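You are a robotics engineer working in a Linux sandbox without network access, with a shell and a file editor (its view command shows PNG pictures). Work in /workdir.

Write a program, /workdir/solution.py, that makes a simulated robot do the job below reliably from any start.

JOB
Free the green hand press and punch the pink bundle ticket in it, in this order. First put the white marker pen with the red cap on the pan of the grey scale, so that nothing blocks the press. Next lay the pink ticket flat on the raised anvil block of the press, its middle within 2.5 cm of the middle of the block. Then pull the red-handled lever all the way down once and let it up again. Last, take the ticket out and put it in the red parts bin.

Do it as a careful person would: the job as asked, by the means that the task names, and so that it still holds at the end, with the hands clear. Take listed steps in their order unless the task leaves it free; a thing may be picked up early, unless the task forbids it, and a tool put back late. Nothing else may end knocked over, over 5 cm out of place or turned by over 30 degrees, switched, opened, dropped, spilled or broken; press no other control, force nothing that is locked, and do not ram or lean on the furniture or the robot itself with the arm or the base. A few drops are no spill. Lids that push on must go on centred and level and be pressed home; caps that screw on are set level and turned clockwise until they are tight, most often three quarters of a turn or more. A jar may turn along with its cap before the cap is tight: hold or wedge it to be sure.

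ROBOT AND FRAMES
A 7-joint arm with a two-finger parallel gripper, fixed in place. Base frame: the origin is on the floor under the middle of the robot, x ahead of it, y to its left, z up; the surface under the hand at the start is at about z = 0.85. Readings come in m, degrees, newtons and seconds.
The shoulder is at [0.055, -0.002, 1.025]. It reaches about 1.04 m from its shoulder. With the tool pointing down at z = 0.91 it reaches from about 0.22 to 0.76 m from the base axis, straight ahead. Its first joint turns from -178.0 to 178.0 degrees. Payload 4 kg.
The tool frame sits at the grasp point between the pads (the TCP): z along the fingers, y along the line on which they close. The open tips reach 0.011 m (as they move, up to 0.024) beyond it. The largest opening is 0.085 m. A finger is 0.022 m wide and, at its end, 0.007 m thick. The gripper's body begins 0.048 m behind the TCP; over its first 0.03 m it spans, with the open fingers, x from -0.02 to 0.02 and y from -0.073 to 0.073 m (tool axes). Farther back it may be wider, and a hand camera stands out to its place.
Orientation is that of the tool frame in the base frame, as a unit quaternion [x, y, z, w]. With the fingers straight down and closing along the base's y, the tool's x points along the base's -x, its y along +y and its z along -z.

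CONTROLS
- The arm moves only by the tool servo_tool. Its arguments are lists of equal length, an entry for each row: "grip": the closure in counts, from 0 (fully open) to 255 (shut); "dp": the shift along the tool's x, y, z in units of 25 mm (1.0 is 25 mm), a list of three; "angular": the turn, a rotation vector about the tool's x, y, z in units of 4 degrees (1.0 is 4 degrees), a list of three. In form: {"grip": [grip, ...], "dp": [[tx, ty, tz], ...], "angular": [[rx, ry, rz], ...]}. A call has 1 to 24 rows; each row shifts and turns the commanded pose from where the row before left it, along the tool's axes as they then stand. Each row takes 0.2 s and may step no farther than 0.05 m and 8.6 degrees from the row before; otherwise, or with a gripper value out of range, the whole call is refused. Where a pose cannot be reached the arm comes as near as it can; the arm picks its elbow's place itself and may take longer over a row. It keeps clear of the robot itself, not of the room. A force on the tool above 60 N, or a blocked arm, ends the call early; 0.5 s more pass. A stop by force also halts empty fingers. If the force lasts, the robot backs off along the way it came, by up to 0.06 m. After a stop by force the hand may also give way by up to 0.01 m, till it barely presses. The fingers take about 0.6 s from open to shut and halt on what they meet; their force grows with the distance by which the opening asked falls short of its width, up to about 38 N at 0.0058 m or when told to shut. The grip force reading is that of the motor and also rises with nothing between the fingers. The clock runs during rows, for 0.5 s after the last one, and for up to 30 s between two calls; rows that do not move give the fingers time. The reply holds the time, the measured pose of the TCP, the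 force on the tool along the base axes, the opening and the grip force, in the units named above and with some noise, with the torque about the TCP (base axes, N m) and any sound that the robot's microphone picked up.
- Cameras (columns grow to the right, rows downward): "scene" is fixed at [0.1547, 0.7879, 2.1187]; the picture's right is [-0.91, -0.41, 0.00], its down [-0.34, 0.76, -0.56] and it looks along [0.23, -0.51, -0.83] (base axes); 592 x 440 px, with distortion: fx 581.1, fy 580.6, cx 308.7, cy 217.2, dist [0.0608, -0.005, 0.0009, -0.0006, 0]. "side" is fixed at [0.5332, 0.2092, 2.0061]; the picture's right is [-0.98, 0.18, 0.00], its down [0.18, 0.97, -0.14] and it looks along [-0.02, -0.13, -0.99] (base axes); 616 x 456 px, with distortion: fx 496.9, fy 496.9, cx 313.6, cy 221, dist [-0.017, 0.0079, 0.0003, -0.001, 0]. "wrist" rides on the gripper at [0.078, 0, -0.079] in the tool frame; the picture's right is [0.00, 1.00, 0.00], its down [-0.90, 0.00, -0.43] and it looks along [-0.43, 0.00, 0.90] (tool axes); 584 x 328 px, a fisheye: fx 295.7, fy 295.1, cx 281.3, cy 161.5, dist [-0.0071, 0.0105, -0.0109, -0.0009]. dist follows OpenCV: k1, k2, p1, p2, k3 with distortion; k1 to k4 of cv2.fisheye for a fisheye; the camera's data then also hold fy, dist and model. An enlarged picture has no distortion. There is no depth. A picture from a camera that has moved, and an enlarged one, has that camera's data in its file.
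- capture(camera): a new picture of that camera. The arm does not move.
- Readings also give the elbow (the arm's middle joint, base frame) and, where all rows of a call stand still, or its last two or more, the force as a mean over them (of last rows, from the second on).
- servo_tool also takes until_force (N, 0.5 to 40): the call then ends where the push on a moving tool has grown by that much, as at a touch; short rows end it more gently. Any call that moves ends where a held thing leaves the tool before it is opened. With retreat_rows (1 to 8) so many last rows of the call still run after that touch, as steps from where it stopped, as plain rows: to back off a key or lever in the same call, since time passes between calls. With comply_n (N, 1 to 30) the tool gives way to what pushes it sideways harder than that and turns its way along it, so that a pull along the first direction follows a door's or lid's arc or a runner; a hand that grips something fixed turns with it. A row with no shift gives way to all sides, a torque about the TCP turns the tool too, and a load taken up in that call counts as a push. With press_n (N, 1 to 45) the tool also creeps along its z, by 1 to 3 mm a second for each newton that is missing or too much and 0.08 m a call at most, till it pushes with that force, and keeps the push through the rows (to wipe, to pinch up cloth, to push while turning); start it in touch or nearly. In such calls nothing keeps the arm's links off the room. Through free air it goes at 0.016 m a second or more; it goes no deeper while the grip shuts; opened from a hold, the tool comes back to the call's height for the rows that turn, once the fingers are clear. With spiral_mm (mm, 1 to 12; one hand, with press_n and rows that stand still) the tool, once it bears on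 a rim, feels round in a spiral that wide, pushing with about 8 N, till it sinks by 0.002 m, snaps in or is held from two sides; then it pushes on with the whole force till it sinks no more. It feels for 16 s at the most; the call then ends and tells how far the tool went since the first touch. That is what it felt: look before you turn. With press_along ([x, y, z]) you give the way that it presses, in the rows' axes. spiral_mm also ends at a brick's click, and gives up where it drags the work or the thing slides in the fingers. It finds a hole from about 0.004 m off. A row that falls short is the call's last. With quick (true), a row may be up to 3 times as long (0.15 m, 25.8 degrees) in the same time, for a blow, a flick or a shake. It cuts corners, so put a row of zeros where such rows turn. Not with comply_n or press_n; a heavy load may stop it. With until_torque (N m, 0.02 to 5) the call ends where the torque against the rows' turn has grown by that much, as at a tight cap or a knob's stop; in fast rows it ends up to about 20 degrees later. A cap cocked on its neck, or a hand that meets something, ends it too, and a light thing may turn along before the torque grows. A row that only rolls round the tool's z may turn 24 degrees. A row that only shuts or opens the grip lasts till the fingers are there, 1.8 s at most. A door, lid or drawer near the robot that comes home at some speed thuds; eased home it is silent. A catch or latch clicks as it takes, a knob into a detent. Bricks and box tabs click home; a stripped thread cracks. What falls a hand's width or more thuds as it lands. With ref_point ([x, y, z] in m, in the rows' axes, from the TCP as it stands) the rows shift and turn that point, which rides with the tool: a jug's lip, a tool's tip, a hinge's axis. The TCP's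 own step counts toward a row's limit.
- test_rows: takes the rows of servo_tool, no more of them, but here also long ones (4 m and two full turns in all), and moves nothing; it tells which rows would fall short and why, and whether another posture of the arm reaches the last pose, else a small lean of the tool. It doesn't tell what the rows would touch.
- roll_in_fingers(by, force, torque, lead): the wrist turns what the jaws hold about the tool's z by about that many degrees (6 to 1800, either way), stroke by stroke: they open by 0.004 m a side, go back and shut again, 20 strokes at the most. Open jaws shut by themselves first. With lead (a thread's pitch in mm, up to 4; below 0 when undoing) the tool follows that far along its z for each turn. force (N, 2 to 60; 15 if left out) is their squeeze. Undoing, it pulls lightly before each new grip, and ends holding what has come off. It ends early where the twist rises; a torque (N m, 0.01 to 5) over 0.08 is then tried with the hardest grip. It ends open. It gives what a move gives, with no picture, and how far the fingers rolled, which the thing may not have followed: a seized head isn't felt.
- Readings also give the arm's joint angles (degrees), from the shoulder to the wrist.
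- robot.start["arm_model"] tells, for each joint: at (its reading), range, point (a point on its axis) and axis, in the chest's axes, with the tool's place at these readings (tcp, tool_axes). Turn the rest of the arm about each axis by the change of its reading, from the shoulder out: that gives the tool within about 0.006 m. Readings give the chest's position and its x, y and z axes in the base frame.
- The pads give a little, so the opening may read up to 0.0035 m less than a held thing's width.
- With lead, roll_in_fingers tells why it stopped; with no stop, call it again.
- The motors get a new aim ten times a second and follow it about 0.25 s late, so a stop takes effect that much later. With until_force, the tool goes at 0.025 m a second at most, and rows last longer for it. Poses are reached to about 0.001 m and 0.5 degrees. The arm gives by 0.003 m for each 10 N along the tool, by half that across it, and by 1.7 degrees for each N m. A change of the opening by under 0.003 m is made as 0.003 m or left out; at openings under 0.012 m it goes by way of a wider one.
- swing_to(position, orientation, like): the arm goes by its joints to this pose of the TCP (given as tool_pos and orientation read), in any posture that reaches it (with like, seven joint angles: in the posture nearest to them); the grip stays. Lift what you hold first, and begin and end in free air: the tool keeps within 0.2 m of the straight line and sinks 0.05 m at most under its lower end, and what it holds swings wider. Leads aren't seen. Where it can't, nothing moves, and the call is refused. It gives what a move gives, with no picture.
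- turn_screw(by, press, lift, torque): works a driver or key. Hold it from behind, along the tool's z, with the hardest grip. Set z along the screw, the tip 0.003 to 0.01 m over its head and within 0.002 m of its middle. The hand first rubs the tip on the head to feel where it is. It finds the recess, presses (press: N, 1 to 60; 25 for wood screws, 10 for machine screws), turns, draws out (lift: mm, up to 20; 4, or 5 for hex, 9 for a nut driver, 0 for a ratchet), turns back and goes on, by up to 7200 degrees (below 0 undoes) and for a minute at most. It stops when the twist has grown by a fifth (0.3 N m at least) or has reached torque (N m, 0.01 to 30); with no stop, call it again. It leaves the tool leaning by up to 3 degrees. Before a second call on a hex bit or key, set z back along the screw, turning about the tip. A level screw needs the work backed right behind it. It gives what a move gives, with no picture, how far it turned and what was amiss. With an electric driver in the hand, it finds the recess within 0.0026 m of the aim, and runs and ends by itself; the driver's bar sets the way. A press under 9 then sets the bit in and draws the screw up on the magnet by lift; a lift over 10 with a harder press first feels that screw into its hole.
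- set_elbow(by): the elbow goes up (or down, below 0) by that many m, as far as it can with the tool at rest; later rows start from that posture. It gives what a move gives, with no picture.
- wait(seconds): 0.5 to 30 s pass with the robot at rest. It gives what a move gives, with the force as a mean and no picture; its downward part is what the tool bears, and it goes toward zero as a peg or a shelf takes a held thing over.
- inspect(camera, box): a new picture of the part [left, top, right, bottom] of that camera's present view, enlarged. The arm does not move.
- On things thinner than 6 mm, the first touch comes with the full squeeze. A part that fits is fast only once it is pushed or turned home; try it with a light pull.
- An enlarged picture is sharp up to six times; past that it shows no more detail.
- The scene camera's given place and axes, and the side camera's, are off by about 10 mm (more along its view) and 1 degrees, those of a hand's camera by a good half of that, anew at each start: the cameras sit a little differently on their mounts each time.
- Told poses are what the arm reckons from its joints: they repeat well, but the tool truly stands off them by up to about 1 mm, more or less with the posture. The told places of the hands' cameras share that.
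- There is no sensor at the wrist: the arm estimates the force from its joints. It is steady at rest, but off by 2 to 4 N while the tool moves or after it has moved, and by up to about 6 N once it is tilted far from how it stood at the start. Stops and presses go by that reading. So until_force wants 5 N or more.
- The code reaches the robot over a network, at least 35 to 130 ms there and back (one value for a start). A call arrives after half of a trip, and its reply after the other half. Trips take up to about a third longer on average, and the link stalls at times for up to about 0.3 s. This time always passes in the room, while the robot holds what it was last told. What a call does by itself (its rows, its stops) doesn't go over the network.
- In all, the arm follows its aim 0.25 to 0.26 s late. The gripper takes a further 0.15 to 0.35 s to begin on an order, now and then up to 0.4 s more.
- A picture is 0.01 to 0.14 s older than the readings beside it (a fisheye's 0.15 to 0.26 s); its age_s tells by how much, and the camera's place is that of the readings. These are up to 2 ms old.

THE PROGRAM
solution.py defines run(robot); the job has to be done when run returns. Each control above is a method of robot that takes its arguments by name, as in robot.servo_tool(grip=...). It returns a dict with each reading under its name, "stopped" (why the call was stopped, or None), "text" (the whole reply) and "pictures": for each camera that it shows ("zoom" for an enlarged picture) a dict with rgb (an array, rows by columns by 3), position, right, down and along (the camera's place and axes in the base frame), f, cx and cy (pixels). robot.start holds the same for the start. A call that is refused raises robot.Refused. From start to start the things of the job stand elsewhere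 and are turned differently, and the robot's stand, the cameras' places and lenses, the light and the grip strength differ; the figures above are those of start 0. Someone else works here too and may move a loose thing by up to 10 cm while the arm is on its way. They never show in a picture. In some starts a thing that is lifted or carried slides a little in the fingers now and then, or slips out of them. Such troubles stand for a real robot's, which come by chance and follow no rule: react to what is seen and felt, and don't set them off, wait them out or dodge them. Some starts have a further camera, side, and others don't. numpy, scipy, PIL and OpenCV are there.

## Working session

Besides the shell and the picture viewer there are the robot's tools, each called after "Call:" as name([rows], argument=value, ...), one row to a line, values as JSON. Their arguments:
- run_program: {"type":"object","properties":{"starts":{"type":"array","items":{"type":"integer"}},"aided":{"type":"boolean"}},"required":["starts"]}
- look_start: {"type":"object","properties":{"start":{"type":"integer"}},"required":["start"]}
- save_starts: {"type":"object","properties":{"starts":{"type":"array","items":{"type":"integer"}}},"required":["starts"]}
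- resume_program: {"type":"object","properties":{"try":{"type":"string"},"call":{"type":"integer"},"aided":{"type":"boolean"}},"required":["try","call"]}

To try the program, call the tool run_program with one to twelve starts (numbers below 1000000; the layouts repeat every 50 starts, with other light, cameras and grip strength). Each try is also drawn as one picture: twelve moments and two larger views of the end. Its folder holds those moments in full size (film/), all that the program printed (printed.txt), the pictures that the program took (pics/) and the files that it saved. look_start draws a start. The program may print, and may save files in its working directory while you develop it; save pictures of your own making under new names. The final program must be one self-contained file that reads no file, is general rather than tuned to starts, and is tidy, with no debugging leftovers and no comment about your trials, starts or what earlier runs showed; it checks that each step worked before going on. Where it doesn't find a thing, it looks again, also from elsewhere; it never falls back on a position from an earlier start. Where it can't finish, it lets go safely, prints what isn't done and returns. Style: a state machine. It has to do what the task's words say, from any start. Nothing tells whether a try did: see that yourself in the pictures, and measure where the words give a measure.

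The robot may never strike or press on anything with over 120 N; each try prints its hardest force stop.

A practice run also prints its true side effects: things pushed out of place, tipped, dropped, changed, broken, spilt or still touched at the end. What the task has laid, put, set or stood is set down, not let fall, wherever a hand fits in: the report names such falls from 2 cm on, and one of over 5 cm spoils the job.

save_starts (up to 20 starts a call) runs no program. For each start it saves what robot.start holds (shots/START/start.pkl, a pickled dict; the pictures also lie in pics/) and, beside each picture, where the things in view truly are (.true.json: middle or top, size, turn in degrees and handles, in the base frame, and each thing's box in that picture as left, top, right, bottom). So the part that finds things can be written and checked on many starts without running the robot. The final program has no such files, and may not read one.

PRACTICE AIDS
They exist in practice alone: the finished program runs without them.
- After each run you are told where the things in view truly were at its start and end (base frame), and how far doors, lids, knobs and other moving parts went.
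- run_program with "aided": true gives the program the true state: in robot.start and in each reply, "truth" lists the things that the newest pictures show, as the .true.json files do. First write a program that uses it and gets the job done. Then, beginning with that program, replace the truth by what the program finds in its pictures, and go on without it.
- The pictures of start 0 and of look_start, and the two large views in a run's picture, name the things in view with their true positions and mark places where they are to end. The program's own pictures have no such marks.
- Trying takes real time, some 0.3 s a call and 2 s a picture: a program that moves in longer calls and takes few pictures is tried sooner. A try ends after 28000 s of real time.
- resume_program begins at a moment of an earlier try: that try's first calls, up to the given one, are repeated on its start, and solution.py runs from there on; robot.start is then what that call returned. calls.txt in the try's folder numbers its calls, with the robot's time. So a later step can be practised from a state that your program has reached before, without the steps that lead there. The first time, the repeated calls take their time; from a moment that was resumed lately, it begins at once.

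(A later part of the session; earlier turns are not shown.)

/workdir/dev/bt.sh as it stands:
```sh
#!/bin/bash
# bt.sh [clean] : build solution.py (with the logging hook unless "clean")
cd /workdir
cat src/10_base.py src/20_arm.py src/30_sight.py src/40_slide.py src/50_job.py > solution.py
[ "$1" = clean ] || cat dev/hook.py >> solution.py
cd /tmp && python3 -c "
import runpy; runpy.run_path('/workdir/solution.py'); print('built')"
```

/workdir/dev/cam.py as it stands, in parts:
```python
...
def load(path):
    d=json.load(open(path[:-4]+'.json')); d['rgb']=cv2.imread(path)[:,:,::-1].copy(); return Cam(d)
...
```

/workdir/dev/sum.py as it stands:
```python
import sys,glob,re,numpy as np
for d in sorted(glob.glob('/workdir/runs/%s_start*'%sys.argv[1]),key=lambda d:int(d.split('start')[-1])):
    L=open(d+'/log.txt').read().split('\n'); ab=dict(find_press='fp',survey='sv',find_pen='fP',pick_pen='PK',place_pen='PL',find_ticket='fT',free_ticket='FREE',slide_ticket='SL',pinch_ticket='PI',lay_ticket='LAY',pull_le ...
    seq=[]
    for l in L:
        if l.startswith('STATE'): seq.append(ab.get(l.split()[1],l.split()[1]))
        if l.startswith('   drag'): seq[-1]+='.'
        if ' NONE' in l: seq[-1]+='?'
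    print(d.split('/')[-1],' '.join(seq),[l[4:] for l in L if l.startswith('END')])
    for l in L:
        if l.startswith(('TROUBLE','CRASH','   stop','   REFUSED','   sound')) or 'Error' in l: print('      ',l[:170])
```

Call:
run_program(starts=[104,111,107,120,122,133])

```text
start 104: the program ran to its end; ended at 359 s after 217 calls; force stops 0; side effects: none; picture: runs/039_start104/film.png
truly, at the start (base frame, m): marker pen middle [0.523, 0.429, 0.907], turned 1.0 degrees; bench scale pan top [0.394, 0.07, 0.868], turned -90.0 degrees; bundle ticket middle [0.461, 0.288, 0.851], turned 90.0 degrees; snap press anvil top [0.541, 0.43, 0.89], turned -90.0 degrees; snap press lever middle [0.532, 0.43, 1.046], turned to -55.0 degrees (shut -55.0, open 0.0); packed bin middle [0.613, 0.02, 0.912], turned 90.0 degrees; bench scale tare button middle [0.29, 0.015, 0.869], slid to -0.0 (shut 0.0, open 0.002); bench scale middle [0.376, 0.07, 0.859], turned -90.0 degrees; sealer arm middle [0.556, -0.236, 0.985], turned to -16.0 degrees (shut -16.0, open 0.0); poly bag middle [0.349, -0.19, 0.85], its own corners [[0.276, -0.14, 0.85], [0.276, -0.24, 0.851], [0.416, -0.24, 0.85], [0.416, -0.14, 0.85]], 100% lying open; zero key middle [0.562, 0.206, 0.897], slid to -0.0 (shut 0.0, open 0.005); leather tab middle [0.376, 0.27, 0.852], turned -90.0 degrees; count key middle [0.562, 0.249, 0.897], slid to -0.0 (shut 0.0, open 0.005); tally counter middle [0.556, 0.23, 0.871], turned -90.0 degrees; bag sealer middle [0.556, -0.27, 0.9], turned -90.0 degrees; poly bag middle [0.349, -0.315, 0.85], its own corners [[0.276, -0.265, 0.85], [0.276, -0.365, 0.851], [0.416, -0.365, 0.85], [0.416, -0.265, 0.85]], 100% lying open
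truly, at the end (base frame, m): marker pen middle [0.393, 0.073, 0.877], turned -45.0 degrees; bench scale pan top [0.394, 0.07, 0.868], turned -90.0 degrees; bundle ticket middle [0.597, 0.049, 0.855], turned 179.0 degrees; snap press anvil top [0.541, 0.43, 0.89], turned -90.0 degrees; snap press lever middle [0.532, 0.43, 1.046], turned to -55.0 degrees (shut -55.0, open 0.0); packed bin middle [0.613, 0.02, 0.913], turned 90.0 degrees; bench scale middle [0.376, 0.07, 0.859], turned -90.0 degrees; bench scale tare button middle [0.29, 0.015, 0.869], slid to -0.0 (shut 0.0, open 0.002); zero key middle [0.562, 0.206, 0.897], slid to -0.0 (shut 0.0, open 0.005); leather tab middle [0.376, 0.27, 0.852], turned -90.0 degrees; count key middle [0.562, 0.249, 0.897], slid to -0.0 (shut 0.0, open 0.005); tally counter middle [0.556, 0.23, 0.871], turned -90.0 degrees; poly bag middle [0.349, -0.19, 0.85], its own corners [[0.276, -0.14, 0.85], [0.276, -0.24, 0.851], [0.416, -0.24, 0.85], [0.416, -0.14, 0.85]], 100% lying open; sealer arm middle [0.556, -0.236, 0.985], turned to -16.0 degrees (shut -16.0, open 0.0); top left drawer unit drawer middle [0.463, 0.199, 0.729], slid to 0.0 (shut 0.0, open 0.475)
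truly, parts that move: snap press lever turns from -55 (shut) to 0 (open) degrees: -55 at the start, -55 to 0 on the way, -55 at the end; bench scale tare button slides from 0 (shut) to 2 (open) mm: -0 at the start, -0 to -0 on the way, -0 at the end; sealer arm turns from -16 (shut) to 0 (open) degrees: -16 at the start, -16 to -16 on the way, -16 at the end; zero key slides from 0 (shut) to 5 (open) mm: -0 at the start, -0 to -0 on the way, -0 at the end; count key slides from 0 (shut) to 5 (open) mm: -0 at the start, -0 to -0 on the way, -0 at the end; top left drawer unit drawer slides from 0 (shut) to 475 (open) mm: 0 at the start, 0 to 0 on the way, 0 at the end; second left drawer unit drawer slides from 0 (shut) to 475 (open) mm: 0 at the start, 0 to 0 on the way, 0 at the end; third left drawer unit drawer slides from 0 (shut) to 475 (open) mm: -0 at the start, -0 to -0 on the way, -0 at the end

start 111: the program ran to its end; ended at 344 s after 206 calls; force stops 0; side effects: none; picture: runs/039_start111/film.png
truly, at the start (base frame, m): marker pen middle [0.523, 0.329, 0.907], turned 1.0 degrees; bench scale pan top [0.394, -0.03, 0.868], turned -90.0 degrees; bundle ticket middle [0.453, 0.164, 0.851], turned 90.0 degrees; snap press anvil top [0.541, 0.33, 0.89], turned -90.0 degrees; snap press lever middle [0.532, 0.33, 1.046], turned to -55.0 degrees (shut -55.0, open 0.0); packed bin middle [0.708, -0.258, 0.912], turned -5.0 degrees; sealer arm middle [0.556, -0.336, 0.985], turned to -16.0 degrees (shut -16.0, open 0.0); bench scale middle [0.376, -0.03, 0.859], turned -90.0 degrees; zero key middle [0.562, 0.106, 0.897], slid to -0.0 (shut 0.0, open 0.005); bench scale tare button middle [0.29, -0.085, 0.869], slid to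 -0.0 (shut 0.0, open 0.002); count key middle [0.562, 0.149, 0.897], slid to -0.0 (shut 0.0, open 0.005); tally counter middle [0.556, 0.13, 0.871], turned -90.0 degrees; poly bag middle [0.349, -0.29, 0.85], its own corners [[0.276, -0.24, 0.85], [0.276, -0.34, 0.851], [0.416, -0.34, 0.85], [0.416, -0.24, 0.85]], 100% lying open; bag sealer middle [0.556, -0.37, 0.9], turned -90.0 degrees; leather tab middle [0.376, 0.17, 0.852], turned -90.0 degrees; parts scoop middle [0.736, 0.11, 0.871], turned -90.0 degrees
truly, at the end (base frame, m): marker pen middle [0.395, -0.028, 0.877], turned -135.0 degrees; bench scale pan top [0.394, -0.03, 0.868], turned -90.0 degrees; bundle ticket middle [0.736, -0.256, 0.855], turned -93.0 degrees; snap press anvil top [0.541, 0.33, 0.89], turned -90.0 degrees; snap press lever middle [0.532, 0.33, 1.046], turned to -55.0 degrees (shut -55.0, open 0.0); packed bin middle [0.709, -0.258, 0.913], turned -4.0 degrees; bench scale middle [0.376, -0.03, 0.859], turned -90.0 degrees; bench scale tare button middle [0.29, -0.085, 0.869], slid to -0.0 (shut 0.0, open 0.002); zero key middle [0.562, 0.106, 0.897], slid to -0.0 (shut 0.0, open 0.005); leather tab middle [0.376, 0.17, 0.852], turned -90.0 degrees; poly bag middle [0.349, -0.29, 0.85], its own corners [[0.276, -0.24, 0.85], [0.276, -0.34, 0.851], [0.416, -0.34, 0.85], [0.416, -0.24, 0.85]], 100% lying open; count key middle [0.562, 0.149, 0.897], slid to -0.0 (shut 0.0, open 0.005); tally counter middle [0.556, 0.13, 0.871], turned -90.0 degrees; sealer arm middle [0.556, -0.336, 0.985], turned to -16.0 degrees (shut -16.0, open 0.0); bag sealer middle [0.556, -0.37, 0.9], turned -90.0 degrees; poly bag middle [0.349, -0.415, 0.85], its own corners [[0.276, -0.365, 0.85],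 [0.276, -0.465, 0.851], [0.416, -0.465, 0.85], [0.416, -0.365, 0.85]], 100% lying open
truly, parts that move: snap press lever turns from -55 (shut) to 0 (open) degrees: -55 at the start, -55 to 0 on the way, -55 at the end; sealer arm turns from -16 (shut) to 0 (open) degrees: -16 at the start, -16 to -16 on the way, -16 at the end; zero key slides from 0 (shut) to 5 (open) mm: -0 at the start, -0 to -0 on the way, -0 at the end; bench scale tare button slides from 0 (shut) to 2 (open) mm: -0 at the start, -0 to -0 on the way, -0 at the end; count key slides from 0 (shut) to 5 (open) mm: -0 at the start, -0 to -0 on the way, -0 at the end

start 107: the program ran to its end; ended at 262 s after 148 calls; force stops 0; side effects: none; picture: runs/039_start107/film.png
truly, at the start (base frame, m): marker pen middle [0.429, -0.473, 0.907], turned -89.0 degrees; bench scale pan top [0.07, -0.344, 0.868], turned 180.0 degrees; bundle ticket middle [0.306, -0.209, 0.851], turned 0.0 degrees; snap press anvil top [0.43, -0.491, 0.89], turned 180.0 degrees; snap press lever middle [0.43, -0.482, 1.046], turned to -55.0 degrees (shut -55.0, open 0.0); packed bin middle [0.02, -0.563, 0.912], turned 0.0 degrees; leather tab middle [0.27, -0.326, 0.852], turned -180.0 degrees
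truly, at the end (base frame, m): marker pen middle [0.072, -0.339, 0.877], turned -135.0 degrees; bench scale pan top [0.07, -0.344, 0.868], turned 180.0 degrees; bundle ticket middle [-0.005, -0.562, 0.855], turned 95.0 degrees; snap press anvil top [0.43, -0.491, 0.89], turned 180.0 degrees; snap press lever middle [0.43, -0.482, 1.046], turned to -55.0 degrees (shut -55.0, open 0.0); packed bin middle [0.02, -0.563, 0.913], turned 0.0 degrees; bench scale middle [0.07, -0.326, 0.859], turned 180.0 degrees; bench scale tare button middle [0.015, -0.24, 0.869], slid to -0.0 (shut 0.0, open 0.002); leather tab middle [0.27, -0.326, 0.852], turned -180.0 degrees; zero key middle [0.206, -0.512, 0.897], slid to -0.0 (shut 0.0, open 0.005); count key middle [0.249, -0.512, 0.897], slid to -0.0 (shut 0.0, open 0.005); tally counter middle [0.23, -0.506, 0.871], turned 180.0 degrees; poly bag middle [-0.19, -0.299, 0.85], its own corners [[-0.14, -0.226, 0.85], [-0.24, -0.226, 0.851], [-0.24, -0.366, 0.85], [-0.14, -0.366, 0.85]], 100% lying open; sealer arm middle [-0.236, -0.506, 0.985], turned to -16.0 degrees (shut -16.0, open 0.0)
truly, parts that move: snap press lever turns from -55 (shut) to 0 (open) degrees: -55 at the start, -55 to 0 on the way, -55 at the end; count key slides from 0 (shut) to 5 (open) mm: -0 at the start, -0 to -0 on the way, -0 at the end; zero key slides from 0 (shut) to 5 (open) mm: -0 at the start, -0 to -0 on the way, -0 at the end; top left drawer unit drawer slides from 0 (shut) to 475 (open) mm: 0 at the start, 0 to 0 on the way, 0 at the end; bench scale tare button slides from 0 (shut) to 2 (open) mm: -0 at the start, -0 to -0 on the way, -0 at the end; sealer arm turns from -16 (shut) to 0 (open) degrees: -16 at the start, -16 to -16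 on the way, -16 at the end; second left drawer unit drawer slides from 0 (shut) to 475 (open) mm: 0 at the start, 0 to 0 on the way, 0 at the end

start 120: the program ran to its end; ended at 357 s after 223 calls; force stops 0; side effects: none; picture: runs/039_start120/film.png
truly, at the start (base frame, m): marker pen middle [0.523, 0.329, 0.907], turned 1.0 degrees; bench scale pan top [0.394, -0.03, 0.868], turned -90.0 degrees; bundle ticket middle [0.447, 0.216, 0.851], turned 90.0 degrees; snap press anvil top [0.541, 0.33, 0.89], turned -90.0 degrees; snap press lever middle [0.532, 0.33, 1.046], turned to -55.0 degrees (shut -55.0, open 0.0); packed bin middle [0.613, -0.08, 0.912], turned 90.0 degrees; bench scale middle [0.376, -0.03, 0.859], turned -90.0 degrees; bench scale tare button middle [0.29, -0.085, 0.869], slid to -0.0 (shut 0.0, open 0.002); zero key middle [0.562, 0.106, 0.897], slid to -0.0 (shut 0.0, open 0.005); leather tab middle [0.376, 0.17, 0.852], turned -90.0 degrees; count key middle [0.562, 0.149, 0.897], slid to -0.0 (shut 0.0, open 0.005); tally counter middle [0.556, 0.13, 0.871], turned -90.0 degrees; poly bag middle [0.349, -0.29, 0.85], its own corners [[0.276, -0.24, 0.85], [0.276, -0.34, 0.851], [0.416, -0.34, 0.85], [0.416, -0.24, 0.85]], 100% lying open; sealer arm middle [0.556, -0.336, 0.985], turned to -16.0 degrees (shut -16.0, open 0.0); bag sealer middle [0.556, -0.37, 0.9], turned -90.0 degrees
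truly, at the end (base frame, m): marker pen middle [0.392, -0.03, 0.877], turned -44.0 degrees; bench scale pan top [0.394, -0.03, 0.868], turned -90.0 degrees; bundle ticket middle [0.612, -0.051, 0.855], turned 180.0 degrees; snap press anvil top [0.541, 0.33, 0.89], turned -90.0 degrees; snap press lever middle [0.532, 0.33, 1.046], turned to -55.0 degrees (shut -55.0, open 0.0); packed bin middle [0.613, -0.08, 0.913], turned 90.0 degrees; bench scale middle [0.376, -0.03, 0.859], turned -90.0 degrees; bench scale tare button middle [0.29, -0.085, 0.869], slid to -0.0 (shut 0.0, open 0.002); zero key middle [0.562, 0.106, 0.897], slid to -0.0 (shut 0.0, open 0.005); leather tab middle [0.376, 0.17, 0.852], turned -90.0 degrees; count key middle [0.562, 0.149, 0.897], slid to -0.0 (shut 0.0, open 0.005); tally counter middle [0.556, 0.13, 0.871], turned -90.0 degrees; poly bag middle [0.349, -0.29, 0.85], its own corners [[0.276, -0.24, 0.85], [0.276, -0.34, 0.851], [0.416, -0.34, 0.85], [0.416, -0.24, 0.85]], 100% lying open; sealer arm middle [0.556, -0.336, 0.985], turned to -16.0 degrees (shut -16.0, open 0.0)
truly, parts that move: snap press lever turns from -55 (shut) to 0 (open) degrees: -55 at the start, -55 to 0 on the way, -55 at the end; bench scale tare button slides from 0 (shut) to 2 (open) mm: -0 at the start, -0 to -0 on the way, -0 at the end; zero key slides from 0 (shut) to 5 (open) mm: -0 at the start, -0 to -0 on the way, -0 at the end; count key slides from 0 (shut) to 5 (open) mm: -0 at the start, -0 to -0 on the way, -0 at the end; sealer arm turns from -16 (shut) to 0 (open) degrees: -16 at the start, -16 to -16 on the way, -16 at the end; second left drawer unit drawer slides from 0 (shut) to 475 (open) mm: 0 at the start, 0 to 0 on the way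, 0 at the end; third left drawer unit drawer slides from 0 (shut) to 475 (open) mm: -0 at the start, -0 to -0 on the way, -0 at the end

start 122: the program ran to its end; ended at 250 s after 127 calls; force stops 0; side effects: none; picture: runs/039_start122/film.png
truly, at the start (base frame, m): marker pen middle [0.573, 0.379, 0.907], turned 1.0 degrees; bench scale pan top [0.444, 0.02, 0.868], turned -90.0 degrees; bundle ticket middle [0.428, 0.366, 0.851], turned 90.0 degrees; snap press anvil top [0.591, 0.38, 0.89], turned -90.0 degrees; snap press lever middle [0.582, 0.38, 1.046], turned to -55.0 degrees (shut -55.0, open 0.0); packed bin middle [0.763, -0.118, 0.912], turned -1.0 degrees; bench scale tare button middle [0.34, -0.035, 0.869], slid to -0.0 (shut 0.0, open 0.002); bench scale middle [0.426, 0.02, 0.859], turned -90.0 degrees; poly bag middle [0.399, -0.24, 0.85], its own corners [[0.326, -0.19, 0.85], [0.326, -0.29, 0.851], [0.466, -0.29, 0.85], [0.466, -0.19, 0.85]], 100% lying open; sealer arm middle [0.606, -0.286, 0.985], turned to -16.0 degrees (shut -16.0, open 0.0); leather tab middle [0.426, 0.22, 0.852], turned -90.0 degrees; zero key middle [0.612, 0.156, 0.897], slid to -0.0 (shut 0.0, open 0.005); count key middle [0.612, 0.199, 0.897], slid to -0.0 (shut 0.0, open 0.005); tally counter middle [0.606, 0.18, 0.871], turned -90.0 degrees; poly bag middle [0.399, -0.365, 0.85], its own corners [[0.326, -0.315, 0.85], [0.326, -0.415, 0.851], [0.466, -0.415, 0.85], [0.466, -0.315, 0.85]], 100% lying open; bag sealer middle [0.606, -0.32, 0.9], turned -90.0 degrees
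truly, at the end (base frame, m): marker pen middle [0.446, 0.023, 0.877], turned -134.0 degrees; bench scale pan top [0.444, 0.02, 0.868], turned -90.0 degrees; bundle ticket middle [0.785, -0.115, 0.855], turned -85.0 degrees; snap press anvil top [0.591, 0.38, 0.89], turned -90.0 degrees; snap press lever middle [0.582, 0.38, 1.046], turned to -55.0 degrees (shut -55.0, open 0.0); packed bin middle [0.764, -0.118, 0.913], turned -1.0 degrees; bench scale middle [0.426, 0.02, 0.859], turned -90.0 degrees; bench scale tare button middle [0.34, -0.035, 0.869], slid to -0.0 (shut 0.0, open 0.002); zero key middle [0.612, 0.156, 0.897], slid to -0.0 (shut 0.0, open 0.005); sealer arm middle [0.606, -0.286, 0.985], turned to -16.0 degrees (shut -16.0, open 0.0); count key middle [0.612, 0.199, 0.897], slid to -0.0 (shut 0.0, open 0.005); tally counter middle [0.606, 0.18, 0.871], turned -90.0 degrees; poly bag middle [0.399, -0.24, 0.85], its own corners [[0.326, -0.19, 0.85], [0.326, -0.29, 0.851], [0.466, -0.29, 0.85], [0.466, -0.19, 0.85]], 100% lying open; leather tab middle [0.426, 0.22, 0.852], turned -90.0 degrees; bag sealer middle [0.606, -0.32, 0.9], turned -90.0 degrees; top left drawer unit drawer middle [0.513, 0.149, 0.729], slid to 0.0 (shut 0.0, open 0.475)
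truly, parts that move: snap press lever turns from -55 (shut) to 0 (open) degrees: -55 at the start, -55 to 0 on the way, -55 at the end; bench scale tare button slides from 0 (shut) to 2 (open) mm: -0 at the start, -0 to -0 on the way, -0 at the end; sealer arm turns from -16 (shut) to 0 (open) degrees: -16 at the start, -16 to -16 on the way, -16 at the end; zero key slides from 0 (shut) to 5 (open) mm: -0 at the start, -0 to -0 on the way, -0 at the end; count key slides from 0 (shut) to 5 (open) mm: -0 at the start, -0 to -0 on the way, -0 at the end; top left drawer unit drawer slides from 0 (shut) to 475 (open) mm: 0 at the start, 0 to 0 on the way, 0 at the end; second left drawer unit drawer slides from 0 (shut) to 475 (open) mm: 0 at the start, 0 to 0 on the way, 0 at the end

start 133: the program ran to its end; ended at 330 s after 190 calls; force stops 0; side effects: none; picture: runs/039_start133/film.png
truly, at the start (base frame, m): marker pen middle [0.638, -0.102, 0.907], turned -44.0 degrees; bench scale pan top [0.293, -0.264, 0.868], turned -135.0 degrees; bundle ticket middle [0.448, 0.096, 0.851], turned 45.0 degrees; snap press anvil top [0.651, -0.114, 0.89], turned -135.0 degrees; snap press lever middle [0.645, -0.108, 1.046], turned to -55.0 degrees (shut -55.0, open 0.0); packed bin middle [0.412, -0.455, 0.912], turned 45.0 degrees; leather tab middle [0.421, -0.11, 0.852], turned -135.0 degrees; count key middle [0.538, -0.257, 0.897], slid to -0.0 (shut 0.0, open 0.005); tally counter middle [0.52, -0.266, 0.871], turned -135.0 degrees; zero key middle [0.508, -0.287, 0.897], slid to -0.0 (shut 0.0, open 0.005)
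truly, at the end (base frame, m): marker pen middle [0.288, -0.263, 0.876], turned -91.0 degrees; bench scale pan top [0.293, -0.264, 0.868], turned -135.0 degrees; bundle ticket middle [0.398, -0.476, 0.855], turned 140.0 degrees; snap press anvil top [0.651, -0.114, 0.89], turned -135.0 degrees; snap press lever middle [0.645, -0.108, 1.046], turned to -55.0 degrees (shut -55.0, open 0.0); packed bin middle [0.412, -0.455, 0.913], turned 45.0 degrees; bench scale middle [0.28, -0.252, 0.859], turned -135.0 degrees; bench scale tare button middle [0.18, -0.23, 0.869], slid to -0.0 (shut 0.0, open 0.002); zero key middle [0.508, -0.287, 0.897], slid to -0.0 (shut 0.0, open 0.005); leather tab middle [0.421, -0.11, 0.852], turned -135.0 degrees; count key middle [0.538, -0.257, 0.897], slid to -0.0 (shut 0.0, open 0.005); tally counter middle [0.52, -0.266, 0.871], turned -135.0 degrees; poly bag middle [0.077, -0.416, 0.85], its own corners [[0.061, -0.33, 0.85], [-0.01, -0.4, 0.851], [0.089, -0.499, 0.85], [0.16, -0.428, 0.85]], 100% lying open; sealer arm middle [0.191, -0.595, 0.985], turned to -16.0 degrees (shut -16.0, open 0.0)
truly, parts that move: snap press lever turns from -55 (shut) to 0 (open) degrees: -55 at the start, -55 to 0 on the way, -55 at the end; count key slides from 0 (shut) to 5 (open) mm: -0 at the start, -0 to -0 on the way, -0 at the end; zero key slides from 0 (shut) to 5 (open) mm: -0 at the start, -0 to -0 on the way, -0 at the end; bench scale tare button slides from 0 (shut) to 2 (open) mm: -0 at the start, -0 to -0 on the way, -0 at the end; sealer arm turns from -16 (shut) to 0 (open) degrees: -16 at the start, -16 to -16 on the way, -16 at the end; top left drawer unit drawer slides from 0 (shut) to 475 (open) mm: 0 at the start, 0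 to 0 on the way, 0 at the end; second left drawer unit drawer slides from 0 (shut) to 475 (open) mm: 0 at the start, 0 to 0 on the way, 0 at the end
PINCH_TICKET: the fingers did not get the ticket
```

```bash
cd /workdir && python3 dev/sum.py 039 2>&1 | tail -20; grep -n -B25 -A40 TROUBLE runs/039_start133/log.txt | cut -c1-170
```

```text
          REFUSED 33 swing_to it found no way there; nothing moved
          stop 64 stopped in row 2: the held thing left the tool; the commanded pose is now the measured one
          stop 73 stopped in row 2: the held thing left the tool; the commanded pose is now the measured one
          stop 82 stopped in row 2: the held thing left the tool; the commanded pose is now the measured one
          stop 109 stopped in row 2: the held thing left the tool; the commanded pose is now the measured one
          stop 118 stopped in row 2: the held thing left the tool; the commanded pose is now the measured one
          sound 164 heard: thud
039_start120 fp sv PK PL fT SL.......... PI LAY fT LV fT PI BIN fT fP ['t 357.4 calls 223 cpu 20 True True True']
          REFUSED 7 swing_to it found no way there; nothing moved
          REFUSED 9 swing_to it found no way there; nothing moved
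          REFUSED 10 swing_to it found no way there; nothing moved
          stop 69 stopped in row 2: the held thing left the tool; the commanded pose is now the measured one
          stop 123 stopped in row 2: the held thing left the tool; the commanded pose is now the measured one
          stop 132 stopped in row 2: the held thing left the tool; the commanded pose is now the measured one
          sound 177 heard: thud
039_start122 fp sv PK PL fT SL. PI LAY fT LV fT PI BIN fT fP ['t 249.6 calls 127 cpu 14 True True True']
          sound 87 heard: thud
039_start133 fp sv PK PL fT SL.. PI REC fT SL... PI LAY fT LV fT PI BIN fT fP ['t 330.2 calls 190 cpu 16 True True True']
       TROUBLE pinch_ticket the fingers did not get the ticket
          sound 148 heard: thud
45-   plan cpu 0.5
46-   begin 49 0 of 2 q [ 14  20   0 106   0  54 121] cpu 0.4
47-  pic 50 #61 wrist t 93.9 
48-   fit ticket shown 0.952 matched 1.0 at [-292    7    1] yaw 180 tilt 0
49-   track [ 1.1  2.5 -0.1]
50-   touch 53 True left 8.7 F [0.6 0.4 5. ]
51-  pic 54 #66 wrist t 98.5 
52-   fit ticket shown 0.538 matched 1.0 at [-292    7    1] yaw -180 tilt 0
53-   track [0.1 0.3 0.2]
54-   drag 58 [-292.     6.7   -0.1] -> [-200.    94.5    0. ] 
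55-  pic 59 #72 wrist t 105.9 
56-   fit ticket shown 0.894 matched 0.946 at [-208   87    1] yaw 177 tilt 0
57-   track [-8. -7. -3.]
58-   touch 62 True left 8.5 F [1.4 0.3 4.6]
59-  pic 63 #77 wrist t 109.7 
60-   fit ticket shown 0.596 matched 0.839 at [-207   87    1] yaw 177 tilt 0
61-   track [ 0.7 -0.2  0.2]
62-   drag 67 [-208.    87.5   -3. ] -> [-175.    99.5    0. ] 
63-  pic 68 #83 wrist t 114.5 
64-   fit ticket shown 0.808 matched 0.976 at [-178   98    1] yaw 179 tilt 0
65-   track [-3.3 -1.  -1.1]
66-STATE pinch_ticket call 68 t 114.5
67-   begin 71 0 of 6 q [ 57  52   4  91  71  81 127] cpu 0.4
68-  pic 72 #88 wrist t 121.6 
69-   fit ticket shown 0.625 matched 1.0 at [-179   96    1] yaw -1 tilt 0
70:TROUBLE pinch_ticket the fingers did not get the ticket
71-STATE recover call 75 t 129.6
72-STATE find_ticket call 78 t 133.9
73-   begin 82 5 of 104 q [ 26  10  16  96   2  50 -11] cpu 0.2
74-  pic 83 #100 wrist t 145.1 
75-   find ticket shown 1.0 matched 1.0 at [-227   34   -3] yaw -176 tilt 1 cpu 0.1
76-   begin 84 5 of 104 q [ 28  -1  15 108   8  48 -17] cpu 0.2
77-  pic 85 #103 wrist t 146.7 
78-   find ticket shown 1.0 matched 1.0 at [-228   33    0] yaw -176 tilt 0 cpu 0.1
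79-   fit ticket shown 1.0 matched 1.0 at [-228   33    1] yaw -176 tilt 0
80-STATE slide_ticket call 85 t 146.7
81-   plan cpu 0.4
82-   begin 89 0 of 2 q [  6  27  -4  94   2  58 128] cpu 0.4
83-  pic 90 #109 wrist t 158.1 
84-   fit ticket shown 0.962 matched 1.0 at [-227   36    1] yaw -176 tilt 0
85-   track [ 0.8  3.7 -0. ]
86-   touch 93 True left 9.3 F [0.7 1.9 4.7]
87-  pic 94 #114 wrist t 162.5 
88-   fit ticket shown 0.721 matched 1.0 at [-228   36    1] yaw -176 tilt 0
89-   track [-0.8 -0.2  0. ]
90-   drag 97 [-227.1   36.3    3.6] -> [-175.    99.5    0. ] 
91-  pic 98 #119 wrist t 169.1 
92-   fit ticket shown 0.952 matched 0.99 at [-188   81    1] yaw -180 tilt 0
93-   track [-13.2 -18.5   0.4]
94-   touch 101 True left 8.6 F [0.3 1.7 6.9]
95-  pic 102 #124 wrist t 173.7 
96-   fit ticket shown 0.615 matched 0.859 at [-187   82    1] yaw -179 tilt 0
97-   track [0.8 0.6 0.3]
98-   drag 106 [-188.2   81.     0.4] -> [-175.    99.5    0. ] 
99-  pic 107 #130 wrist t 178.2 
100-   fit ticket shown 0.827 matched 0.953 at [-179   94    1] yaw -180 tilt 0
101-   track [-4.3 -5.8  0.4]
102-   touch 110 True left 8.6 F [0.2 1.2 4.8]
103-  pic 111 #135 wrist t 182.3 
104-   fit ticket shown 0.625 matched 0.892 at [-179   94    1] yaw -179 tilt 0
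105-   track [0.7 0.6 0.3]
106-   drag 115 [-179.3   93.7    0.4] -> [-175.    99.5    0. ] 
107-  pic 116 #141 wrist t 186.3 
108-   fit ticket shown 0.75 matched 0.962 at [-175   99    1] yaw 180 tilt 0
109-   track [ 0.5 -0.4 -0.2]
110-STATE pinch_ticket call 116 t 186.3
```

```bash
cd /workdir && grep -n -B6 -A6 "sound" runs/039_start122/log.txt | cut -c1-170; sed -n 80,96p runs/039_start122/calls.txt | cut -c1-220; for d in runs/036_start8* runs/039_*; do echo $d $(awk '/^STATE/{s=$2} /sound/{printf "%s:%s ", s, $2}' $d/log.txt); done
```

```text
66-   begin 76 11 of 27 q [ 51  41 -12  54  32  90 150] cpu 0.2
67-  pic 77 #92 wrist t 143.7 
68-   find ticket shown 1.0 matched 0.971 at [-23   9  38] yaw -1 tilt 1 cpu 0.3
69-   fit ticket shown 1.0 matched 0.923 at [-26   9  41] yaw -0 tilt 0
70-STATE pull_lever call 77 t 143.7
71-   begin 83 0 of 2 q [-12  38 -14  94 -82  85 -27] cpu 0.4
72:   sound 87 heard: thud
73-STATE find_ticket call 92 t 178.7
74-   begin 97 10 of 27 q [ 38  19  -5  90   3  47 105] cpu 0.4
75-  pic 98 #114 wrist t 190.2 
76-   find ticket shown 1.0 matched 0.942 at [-22  11  38] yaw -1 tilt 1 cpu 0.2
77-   fit ticket shown 1.0 matched 0.875 at [-25  10  41] yaw -0 tilt 0
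78-STATE pinch_ticket call 98 t 190.2
80 150.4 s swing_to
81 153.0 s swing_to
82 155.5 s swing_to
83 158.3 s swing_to
84 159.9 s servo_tool
85 161.6 s servo_tool
86 166.4 s servo_tool
87 168.1 s servo_tool
88 169.2 s servo_tool
89 170.4 s servo_tool
90 175.4 s servo_tool
91 177.1 s servo_tool
92 178.7 s servo_tool
93 180.1 s servo_tool
94 183.2 s swing_to
95 185.4 s swing_to
96 187.6 s swing_to
runs/036_start80 pull_lever:101
runs/036_start81 pull_lever:104
runs/036_start82 pull_lever:94
runs/036_start83 pull_lever:96
runs/036_start84 pull_lever:111 bin_ticket:136
runs/036_start85 pull_lever:96
runs/036_start86 pull_lever:110
runs/036_start87 pull_lever:95
runs/036_start88 pull_lever:103
runs/036_start89 pull_lever:103
runs/039_start104 pull_lever:173
runs/039_start107 pull_lever:104
runs/039_start111 pull_lever:164
runs/039_start120 pull_lever:177
runs/039_start122 pull_lever:87
runs/039_start133 pull_lever:148
```

```bash
cd /workdir && ls; ls dev; ls shots | head -3; ls shots/0 shots/0/pics 2>/dev/null; python3 - <<'E'
import json,glob
f=sorted(glob.glob('/workdir/shots/*/pics/*side.true.json'))[0]
print(f)
d=json.load(open(f))
t=d['things'] if isinstance(d,dict) else d
if isinstance(d,dict): print([k for k in d])
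for k in t:
    if 'press' in k['name'] or 'ticket' in k['name'] or 'pen' in k['name'] or 'pan' in k['name']: print(k)
E
```

```text
dev
log.txt
pics
runs
shots
shots.txt
solution.py
src
src_w4
src_w5
src_w6
src_w7
start0
allmock.sh
brief.py
bt.sh
cam.py
carry.py
data.py
drops.py
drops2.py
e1.py
e2.py
e3.py
e4.py
e5.py
e6.py
e7.py
giveup.py
grid.py
head.py
hook.py
kin.py
lib.py
lint.py
m1.png
m2.png
mock.py
mont.py
old_job.py
old_truth.py
pendrops.py
rec.py
res56.py
sum.py
t1.py
t2.py
t3.py
t4.py
t5.py
t6.py
t7.py
t8.py
tab.py
turns.py
vis.py
0
1
10
shots/0:
pics
start.pkl

shots/0/pics:
000_scene.json
000_scene.png
000_scene.true.json
000_side.json
000_side.png
000_side.true.json
000_wrist.json
000_wrist.png
000_wrist.true.json
/workdir/shots/0/pics/000_side.true.json
['time_s', 'things']
{'name': 'marker pen', 'centre': [0.573, 0.329, 0.907], 'size': [0.135, 0.02, 0.018], 'yaw': 1.0, 'tilt': 13, 'foot_top_z': [0.884, 0.931], 'box': [283, 339, 339, 353]}
{'name': 'bench scale pan', 'top': [0.444, -0.03, 0.868], 'size': [0.146, 0.14], 'yaw': -90.0}
{'name': 'bundle ticket', 'centre': [0.318, 0.396, 0.851], 'size': [0.127, 0.076, 0.002], 'yaw': 90.0, 'tilt': 0, 'foot_top_z': [0.85, 0.852], 'box': [401, 323, 445, 385]}
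{'name': 'snap press anvil', 'top': [0.591, 0.33, 0.89], 'size': [0.08, 0.036], 'yaw': -90.0}
{'name': 'snap press lever', 'centre': [0.582, 0.33, 1.046], 'handles': [[0.546, 0.33, 1.143]], 'moves': 'turns', 'axis': [0.0, -1.0, 0.0], 'pivot': [0.636, 0.33, 0.925], 'now': -55.0, 'shut_open': [-55.0, 0.0], 'box': [268, 347, 336, 372]}
```

View /workdir/start0/pics/000_side.png

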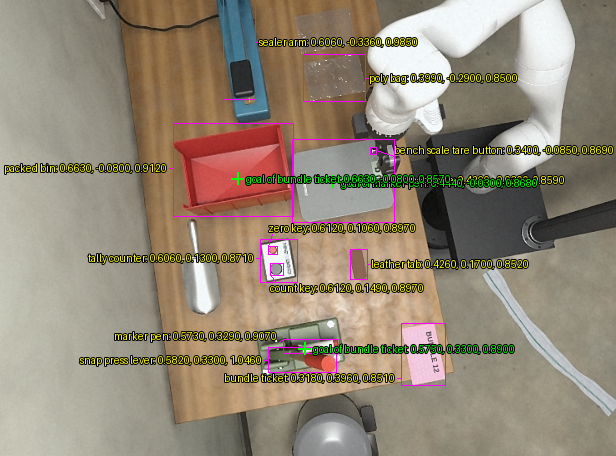

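```bash
cd /workdir && rm -rf src_w8 && cp -r src src_w8 && dev/bt.sh clean && python3 dev/lint.py; wc -l solution.py; grep -n -i -E "truth|open\(|imwrite|debug|start [0-9]|trial|hook" solution.py; md5sum solution.py; tail -5 solution.py
```

```text
built
unused run
1697 lines
1696 solution.py
b80da479646879429b2b3ce70037b788  solution.py
    return blocks


def run(robot):
    Job(robot).run()
```

Call:
run_program(starts=[126,137])

```text
start 126: the program ran to its end; ended at 281 s after 141 calls; force stops 0; side effects: none; picture: runs/040_start126/film.png
truly, at the start (base frame, m): marker pen middle [0.523, 0.379, 0.907], turned 1.0 degrees; bench scale pan top [0.394, 0.02, 0.868], turned -90.0 degrees; bundle ticket middle [0.35, 0.448, 0.851], turned 90.0 degrees; snap press anvil top [0.541, 0.38, 0.89], turned -90.0 degrees; snap press lever middle [0.532, 0.38, 1.046], turned to -55.0 degrees (shut -55.0, open 0.0); packed bin middle [0.732, -0.089, 0.912], turned 90.0 degrees; bench scale middle [0.376, 0.02, 0.859], turned -90.0 degrees; bench scale tare button middle [0.29, -0.035, 0.869], slid to -0.0 (shut 0.0, open 0.002); zero key middle [0.562, 0.156, 0.897], slid to -0.0 (shut 0.0, open 0.005); sealer arm middle [0.556, -0.286, 0.985], turned to -16.0 degrees (shut -16.0, open 0.0); poly bag middle [0.349, -0.24, 0.85], its own corners [[0.276, -0.19, 0.85], [0.276, -0.29, 0.851], [0.416, -0.29, 0.85], [0.416, -0.19, 0.85]], 100% lying open; leather tab middle [0.376, 0.22, 0.852], turned -90.0 degrees; count key middle [0.562, 0.199, 0.897], slid to -0.0 (shut 0.0, open 0.005); tally counter middle [0.556, 0.18, 0.871], turned -90.0 degrees; bag sealer middle [0.556, -0.32, 0.9], turned -90.0 degrees; poly bag middle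 [0.349, -0.365, 0.85], its own corners [[0.276, -0.315, 0.85], [0.276, -0.415, 0.851], [0.416, -0.415, 0.85], [0.416, -0.315, 0.85]], 100% lying open
truly, at the end (base frame, m): marker pen middle [0.396, 0.023, 0.877], turned -135.0 degrees; bench scale pan top [0.394, 0.02, 0.868], turned -90.0 degrees; bundle ticket middle [0.733, -0.115, 0.855], turned -177.0 degrees; snap press anvil top [0.541, 0.38, 0.89], turned -90.0 degrees; snap press lever middle [0.532, 0.38, 1.046], turned to -55.0 degrees (shut -55.0, open 0.0); packed bin middle [0.732, -0.089, 0.913], turned 90.0 degrees; bench scale middle [0.376, 0.02, 0.859], turned -90.0 degrees; bench scale tare button middle [0.29, -0.035, 0.869], slid to -0.0 (shut 0.0, open 0.002); zero key middle [0.562, 0.156, 0.897], slid to -0.0 (shut 0.0, open 0.005); leather tab middle [0.376, 0.22, 0.852], turned -90.0 degrees; count key middle [0.562, 0.199, 0.897], slid to -0.0 (shut 0.0, open 0.005); tally counter middle [0.556, 0.18, 0.871], turned -90.0 degrees; poly bag middle [0.349, -0.24, 0.85], its own corners [[0.276, -0.19, 0.85], [0.276, -0.29, 0.851], [0.416, -0.29, 0.85], [0.416, -0.19, 0.85]], 100% lying open; sealer arm middle [0.556, -0.286, 0.985], turned to -16.0 degrees (shut -16.0, open 0.0)
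truly, parts that move: snap press lever turns from -55 (shut) to 0 (open) degrees: -55 at the start, -55 to 0 on the way, -55 at the end; bench scale tare button slides from 0 (shut) to 2 (open) mm: -0 at the start, -0 to -0 on the way, -0 at the end; zero key slides from 0 (shut) to 5 (open) mm: -0 at the start, -0 to -0 on the way, -0 at the end; sealer arm turns from -16 (shut) to 0 (open) degrees: -16 at the start, -16 to -16 on the way, -16 at the end; count key slides from 0 (shut) to 5 (open) mm: -0 at the start, -0 to -0 on the way, -0 at the end; second left drawer unit drawer slides from 0 (shut) to 475 (open) mm: 0 at the start, 0 to 0 on the way, 0 at the end

start 137: the program ran to its end; ended at 334 s after 182 calls; force stops 0; side effects: none; picture: runs/040_start137/film.png
truly, at the start (base frame, m): marker pen middle [0.523, 0.379, 0.907], turned 1.0 degrees; bench scale pan top [0.394, 0.02, 0.868], turned -90.0 degrees; bundle ticket middle [0.356, 0.415, 0.851], turned 90.0 degrees; snap press anvil top [0.541, 0.38, 0.89], turned -90.0 degrees; snap press lever middle [0.532, 0.38, 1.046], turned to -55.0 degrees (shut -55.0, open 0.0); packed bin middle [0.694, -0.096, 0.912], turned -4.0 degrees; bench scale middle [0.376, 0.02, 0.859], turned -90.0 degrees; bench scale tare button middle [0.29, -0.035, 0.869], slid to -0.0 (shut 0.0, open 0.002); zero key middle [0.562, 0.156, 0.897], slid to -0.0 (shut 0.0, open 0.005); sealer arm middle [0.556, -0.286, 0.985], turned to -16.0 degrees (shut -16.0, open 0.0); poly bag middle [0.349, -0.24, 0.85], its own corners [[0.276, -0.19, 0.85], [0.276, -0.29, 0.851], [0.416, -0.29, 0.85], [0.416, -0.19, 0.85]], 100% lying open; leather tab middle [0.376, 0.22, 0.852], turned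 -90.0 degrees; count key middle [0.562, 0.199, 0.897], slid to -0.0 (shut 0.0, open 0.005); tally counter middle [0.556, 0.18, 0.871], turned -90.0 degrees; bag sealer middle [0.556, -0.32, 0.9], turned -90.0 degrees; poly bag middle [0.349, -0.365, 0.85], its own corners [[0.276, -0.315, 0.85], [0.276, -0.415, 0.851], [0.416, -0.415, 0.85], [0.416, -0.315, 0.85]], 100% lying open
truly, at the end (base frame, m): marker pen middle [0.396, 0.022, 0.878], turned -135.0 degrees; bench scale pan top [0.394, 0.02, 0.868], turned -90.0 degrees; bundle ticket middle [0.72, -0.099, 0.855], turned -90.0 degrees; snap press anvil top [0.541, 0.38, 0.89], turned -90.0 degrees; snap press lever middle [0.532, 0.38, 1.046], turned to -55.0 degrees (shut -55.0, open 0.0); packed bin middle [0.695, -0.096, 0.913], turned -4.0 degrees; bench scale middle [0.376, 0.02, 0.859], turned -90.0 degrees; bench scale tare button middle [0.29, -0.035, 0.869], slid to -0.0 (shut 0.0, open 0.002); zero key middle [0.562, 0.156, 0.897], slid to -0.0 (shut 0.0, open 0.005); leather tab middle [0.376, 0.22, 0.852], turned -90.0 degrees; poly bag middle [0.349, -0.24, 0.85], its own corners [[0.276, -0.19, 0.85], [0.276, -0.29, 0.851], [0.416, -0.29, 0.85], [0.416, -0.19, 0.85]], 100% lying open; count key middle [0.562, 0.199, 0.897], slid to -0.0 (shut 0.0, open 0.005); tally counter middle [0.556, 0.18, 0.871], turned -90.0 degrees; sealer arm middle [0.556, -0.286, 0.985], turned to -16.0 degrees (shut -16.0, open 0.0); bag sealer middle [0.556, -0.32, 0.9], turned -90.0 degrees; poly bag middle [0.349, -0.365, 0.85], its own corners [[0.276, -0.315, 0.85], [0.276, -0.415, 0.851], [0.416, -0.415, 0.85], [0.416, -0.315, 0.85]], 100% lying open
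truly, parts that move: snap press lever turns from -55 (shut) to 0 (open) degrees: -55 at the start, -55 to 0 on the way, -55 at the end; bench scale tare button slides from 0 (shut) to 2 (open) mm: -0 at the start, -0 to -0 on the way, -0 at the end; zero key slides from 0 (shut) to 5 (open) mm: -0 at the start, -0 to -0 on the way, -0 at the end; sealer arm turns from -16 (shut) to 0 (open) degrees: -16 at the start, -16 to -16 on the way, -16 at the end; count key slides from 0 (shut) to 5 (open) mm: -0 at the start, -0 to -0 on the way, -0 at the end
PINCH_TICKET: the fingers did not get the ticket
```

```bash
cd /workdir && ls runs/040_start137 runs/040_start137/pics | grep -v json | tr '\n' ' '; cat dev/mont.py | head -30; grep -n capture runs/040_start137/calls.txt | tr '\n' ';'
```

```text
runs/040_start137: calls.txt film film.png pics printed.txt solution.py  runs/040_start137/pics: 000_scene.png 000_side.png 000_wrist.png 002_scene.png 010_wrist.png 019_wrist.png 023_wrist.png 027_wrist.png 036_wrist.png 048_wrist.png 054_wrist.png 057_scene.png 061_wrist.png 068_wrist.png 072_wrist.png 078_wrist.png 084_wrist.png 100_wrist.png 102_wrist.png 108_wrist.png 112_wrist.png 118_wrist.png 122_wrist.png 128_wrist.png 135_wrist.png 158_wrist.png 181_wrist.png 186_wrist.png 197_wrist.png 208_wrist.png 218_wrist.png import pickle,sys,numpy as np,cv2
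cam=sys.argv[1]; ss=list(map(int,sys.argv[3:]))
ims=[]
for s in ss:
    d=pickle.load(open(f'shots/{s}/start.pkl','rb'))
    im=d['pictures'][cam]['rgb'][:,:,::-1].copy()
    cv2.putText(im,str(s),(5,25),0,0.8,(0,255,255),2); ims.append(im)
H=max(i.shape[0] for i in ims);W=max(i.shape[1] for i in ims)
n=3
out=np.zeros((H*((len(ims)+n-1)//n),W*n,3),np.uint8)
for k,i in enumerate(ims): out[k//n*H:k//n*H+i.shape[0],k%n*W:k%n*W+i.shape[1]]=i
cv2.imwrite(sys.argv[2],out)
2:2 1.1 s capture;8:8 13.4 s capture;15:15 30.5 s capture;18:18 35.0 s capture;21:21 42.6 s capture;28:28 58.0 s capture;37:37 74.0 s capture;42:42 81.9 s capture;44:44 84.5 s capture;47:47 89.8 s capture;52:52 101.4 s capture;56:56 106.2 s capture;61:61 112.0 s capture;66:66 120.0 s capture;78:78 144.3 s capture;80:80 145.9 s capture;85:85 157.4 s capture;89:89 162.1 s capture;94:94 168.3 s capture;98:98 172.4 s capture;103:103 176.9 s capture;109:109 191.0 s capture;129:129 226.6 s capture;149:149 271.9 s capture;153:153 279.6 s capture;163:163 302.3 s capture;173:173 326.1 s capture;179:179 334.2 s capture;
```

```bash
cd /workdir && md5sum solution.py && python3 - <<'E'
import cv2,numpy as np
ids=['068','072','078','084','100','102']
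ims=[]
for i in ids:
    im=cv2.imread(f'runs/040_start137/pics/{i}_wrist.png'); cv2.putText(im,i,(5,25),0,0.8,(0,255,255),2); ims.append(im)
cv2.imwrite('dev/m1.png',np.vstack([np.hstack(ims[:3]),np.hstack(ims[3:])]))
E
```

```text
b80da479646879429b2b3ce70037b788  solution.py
```

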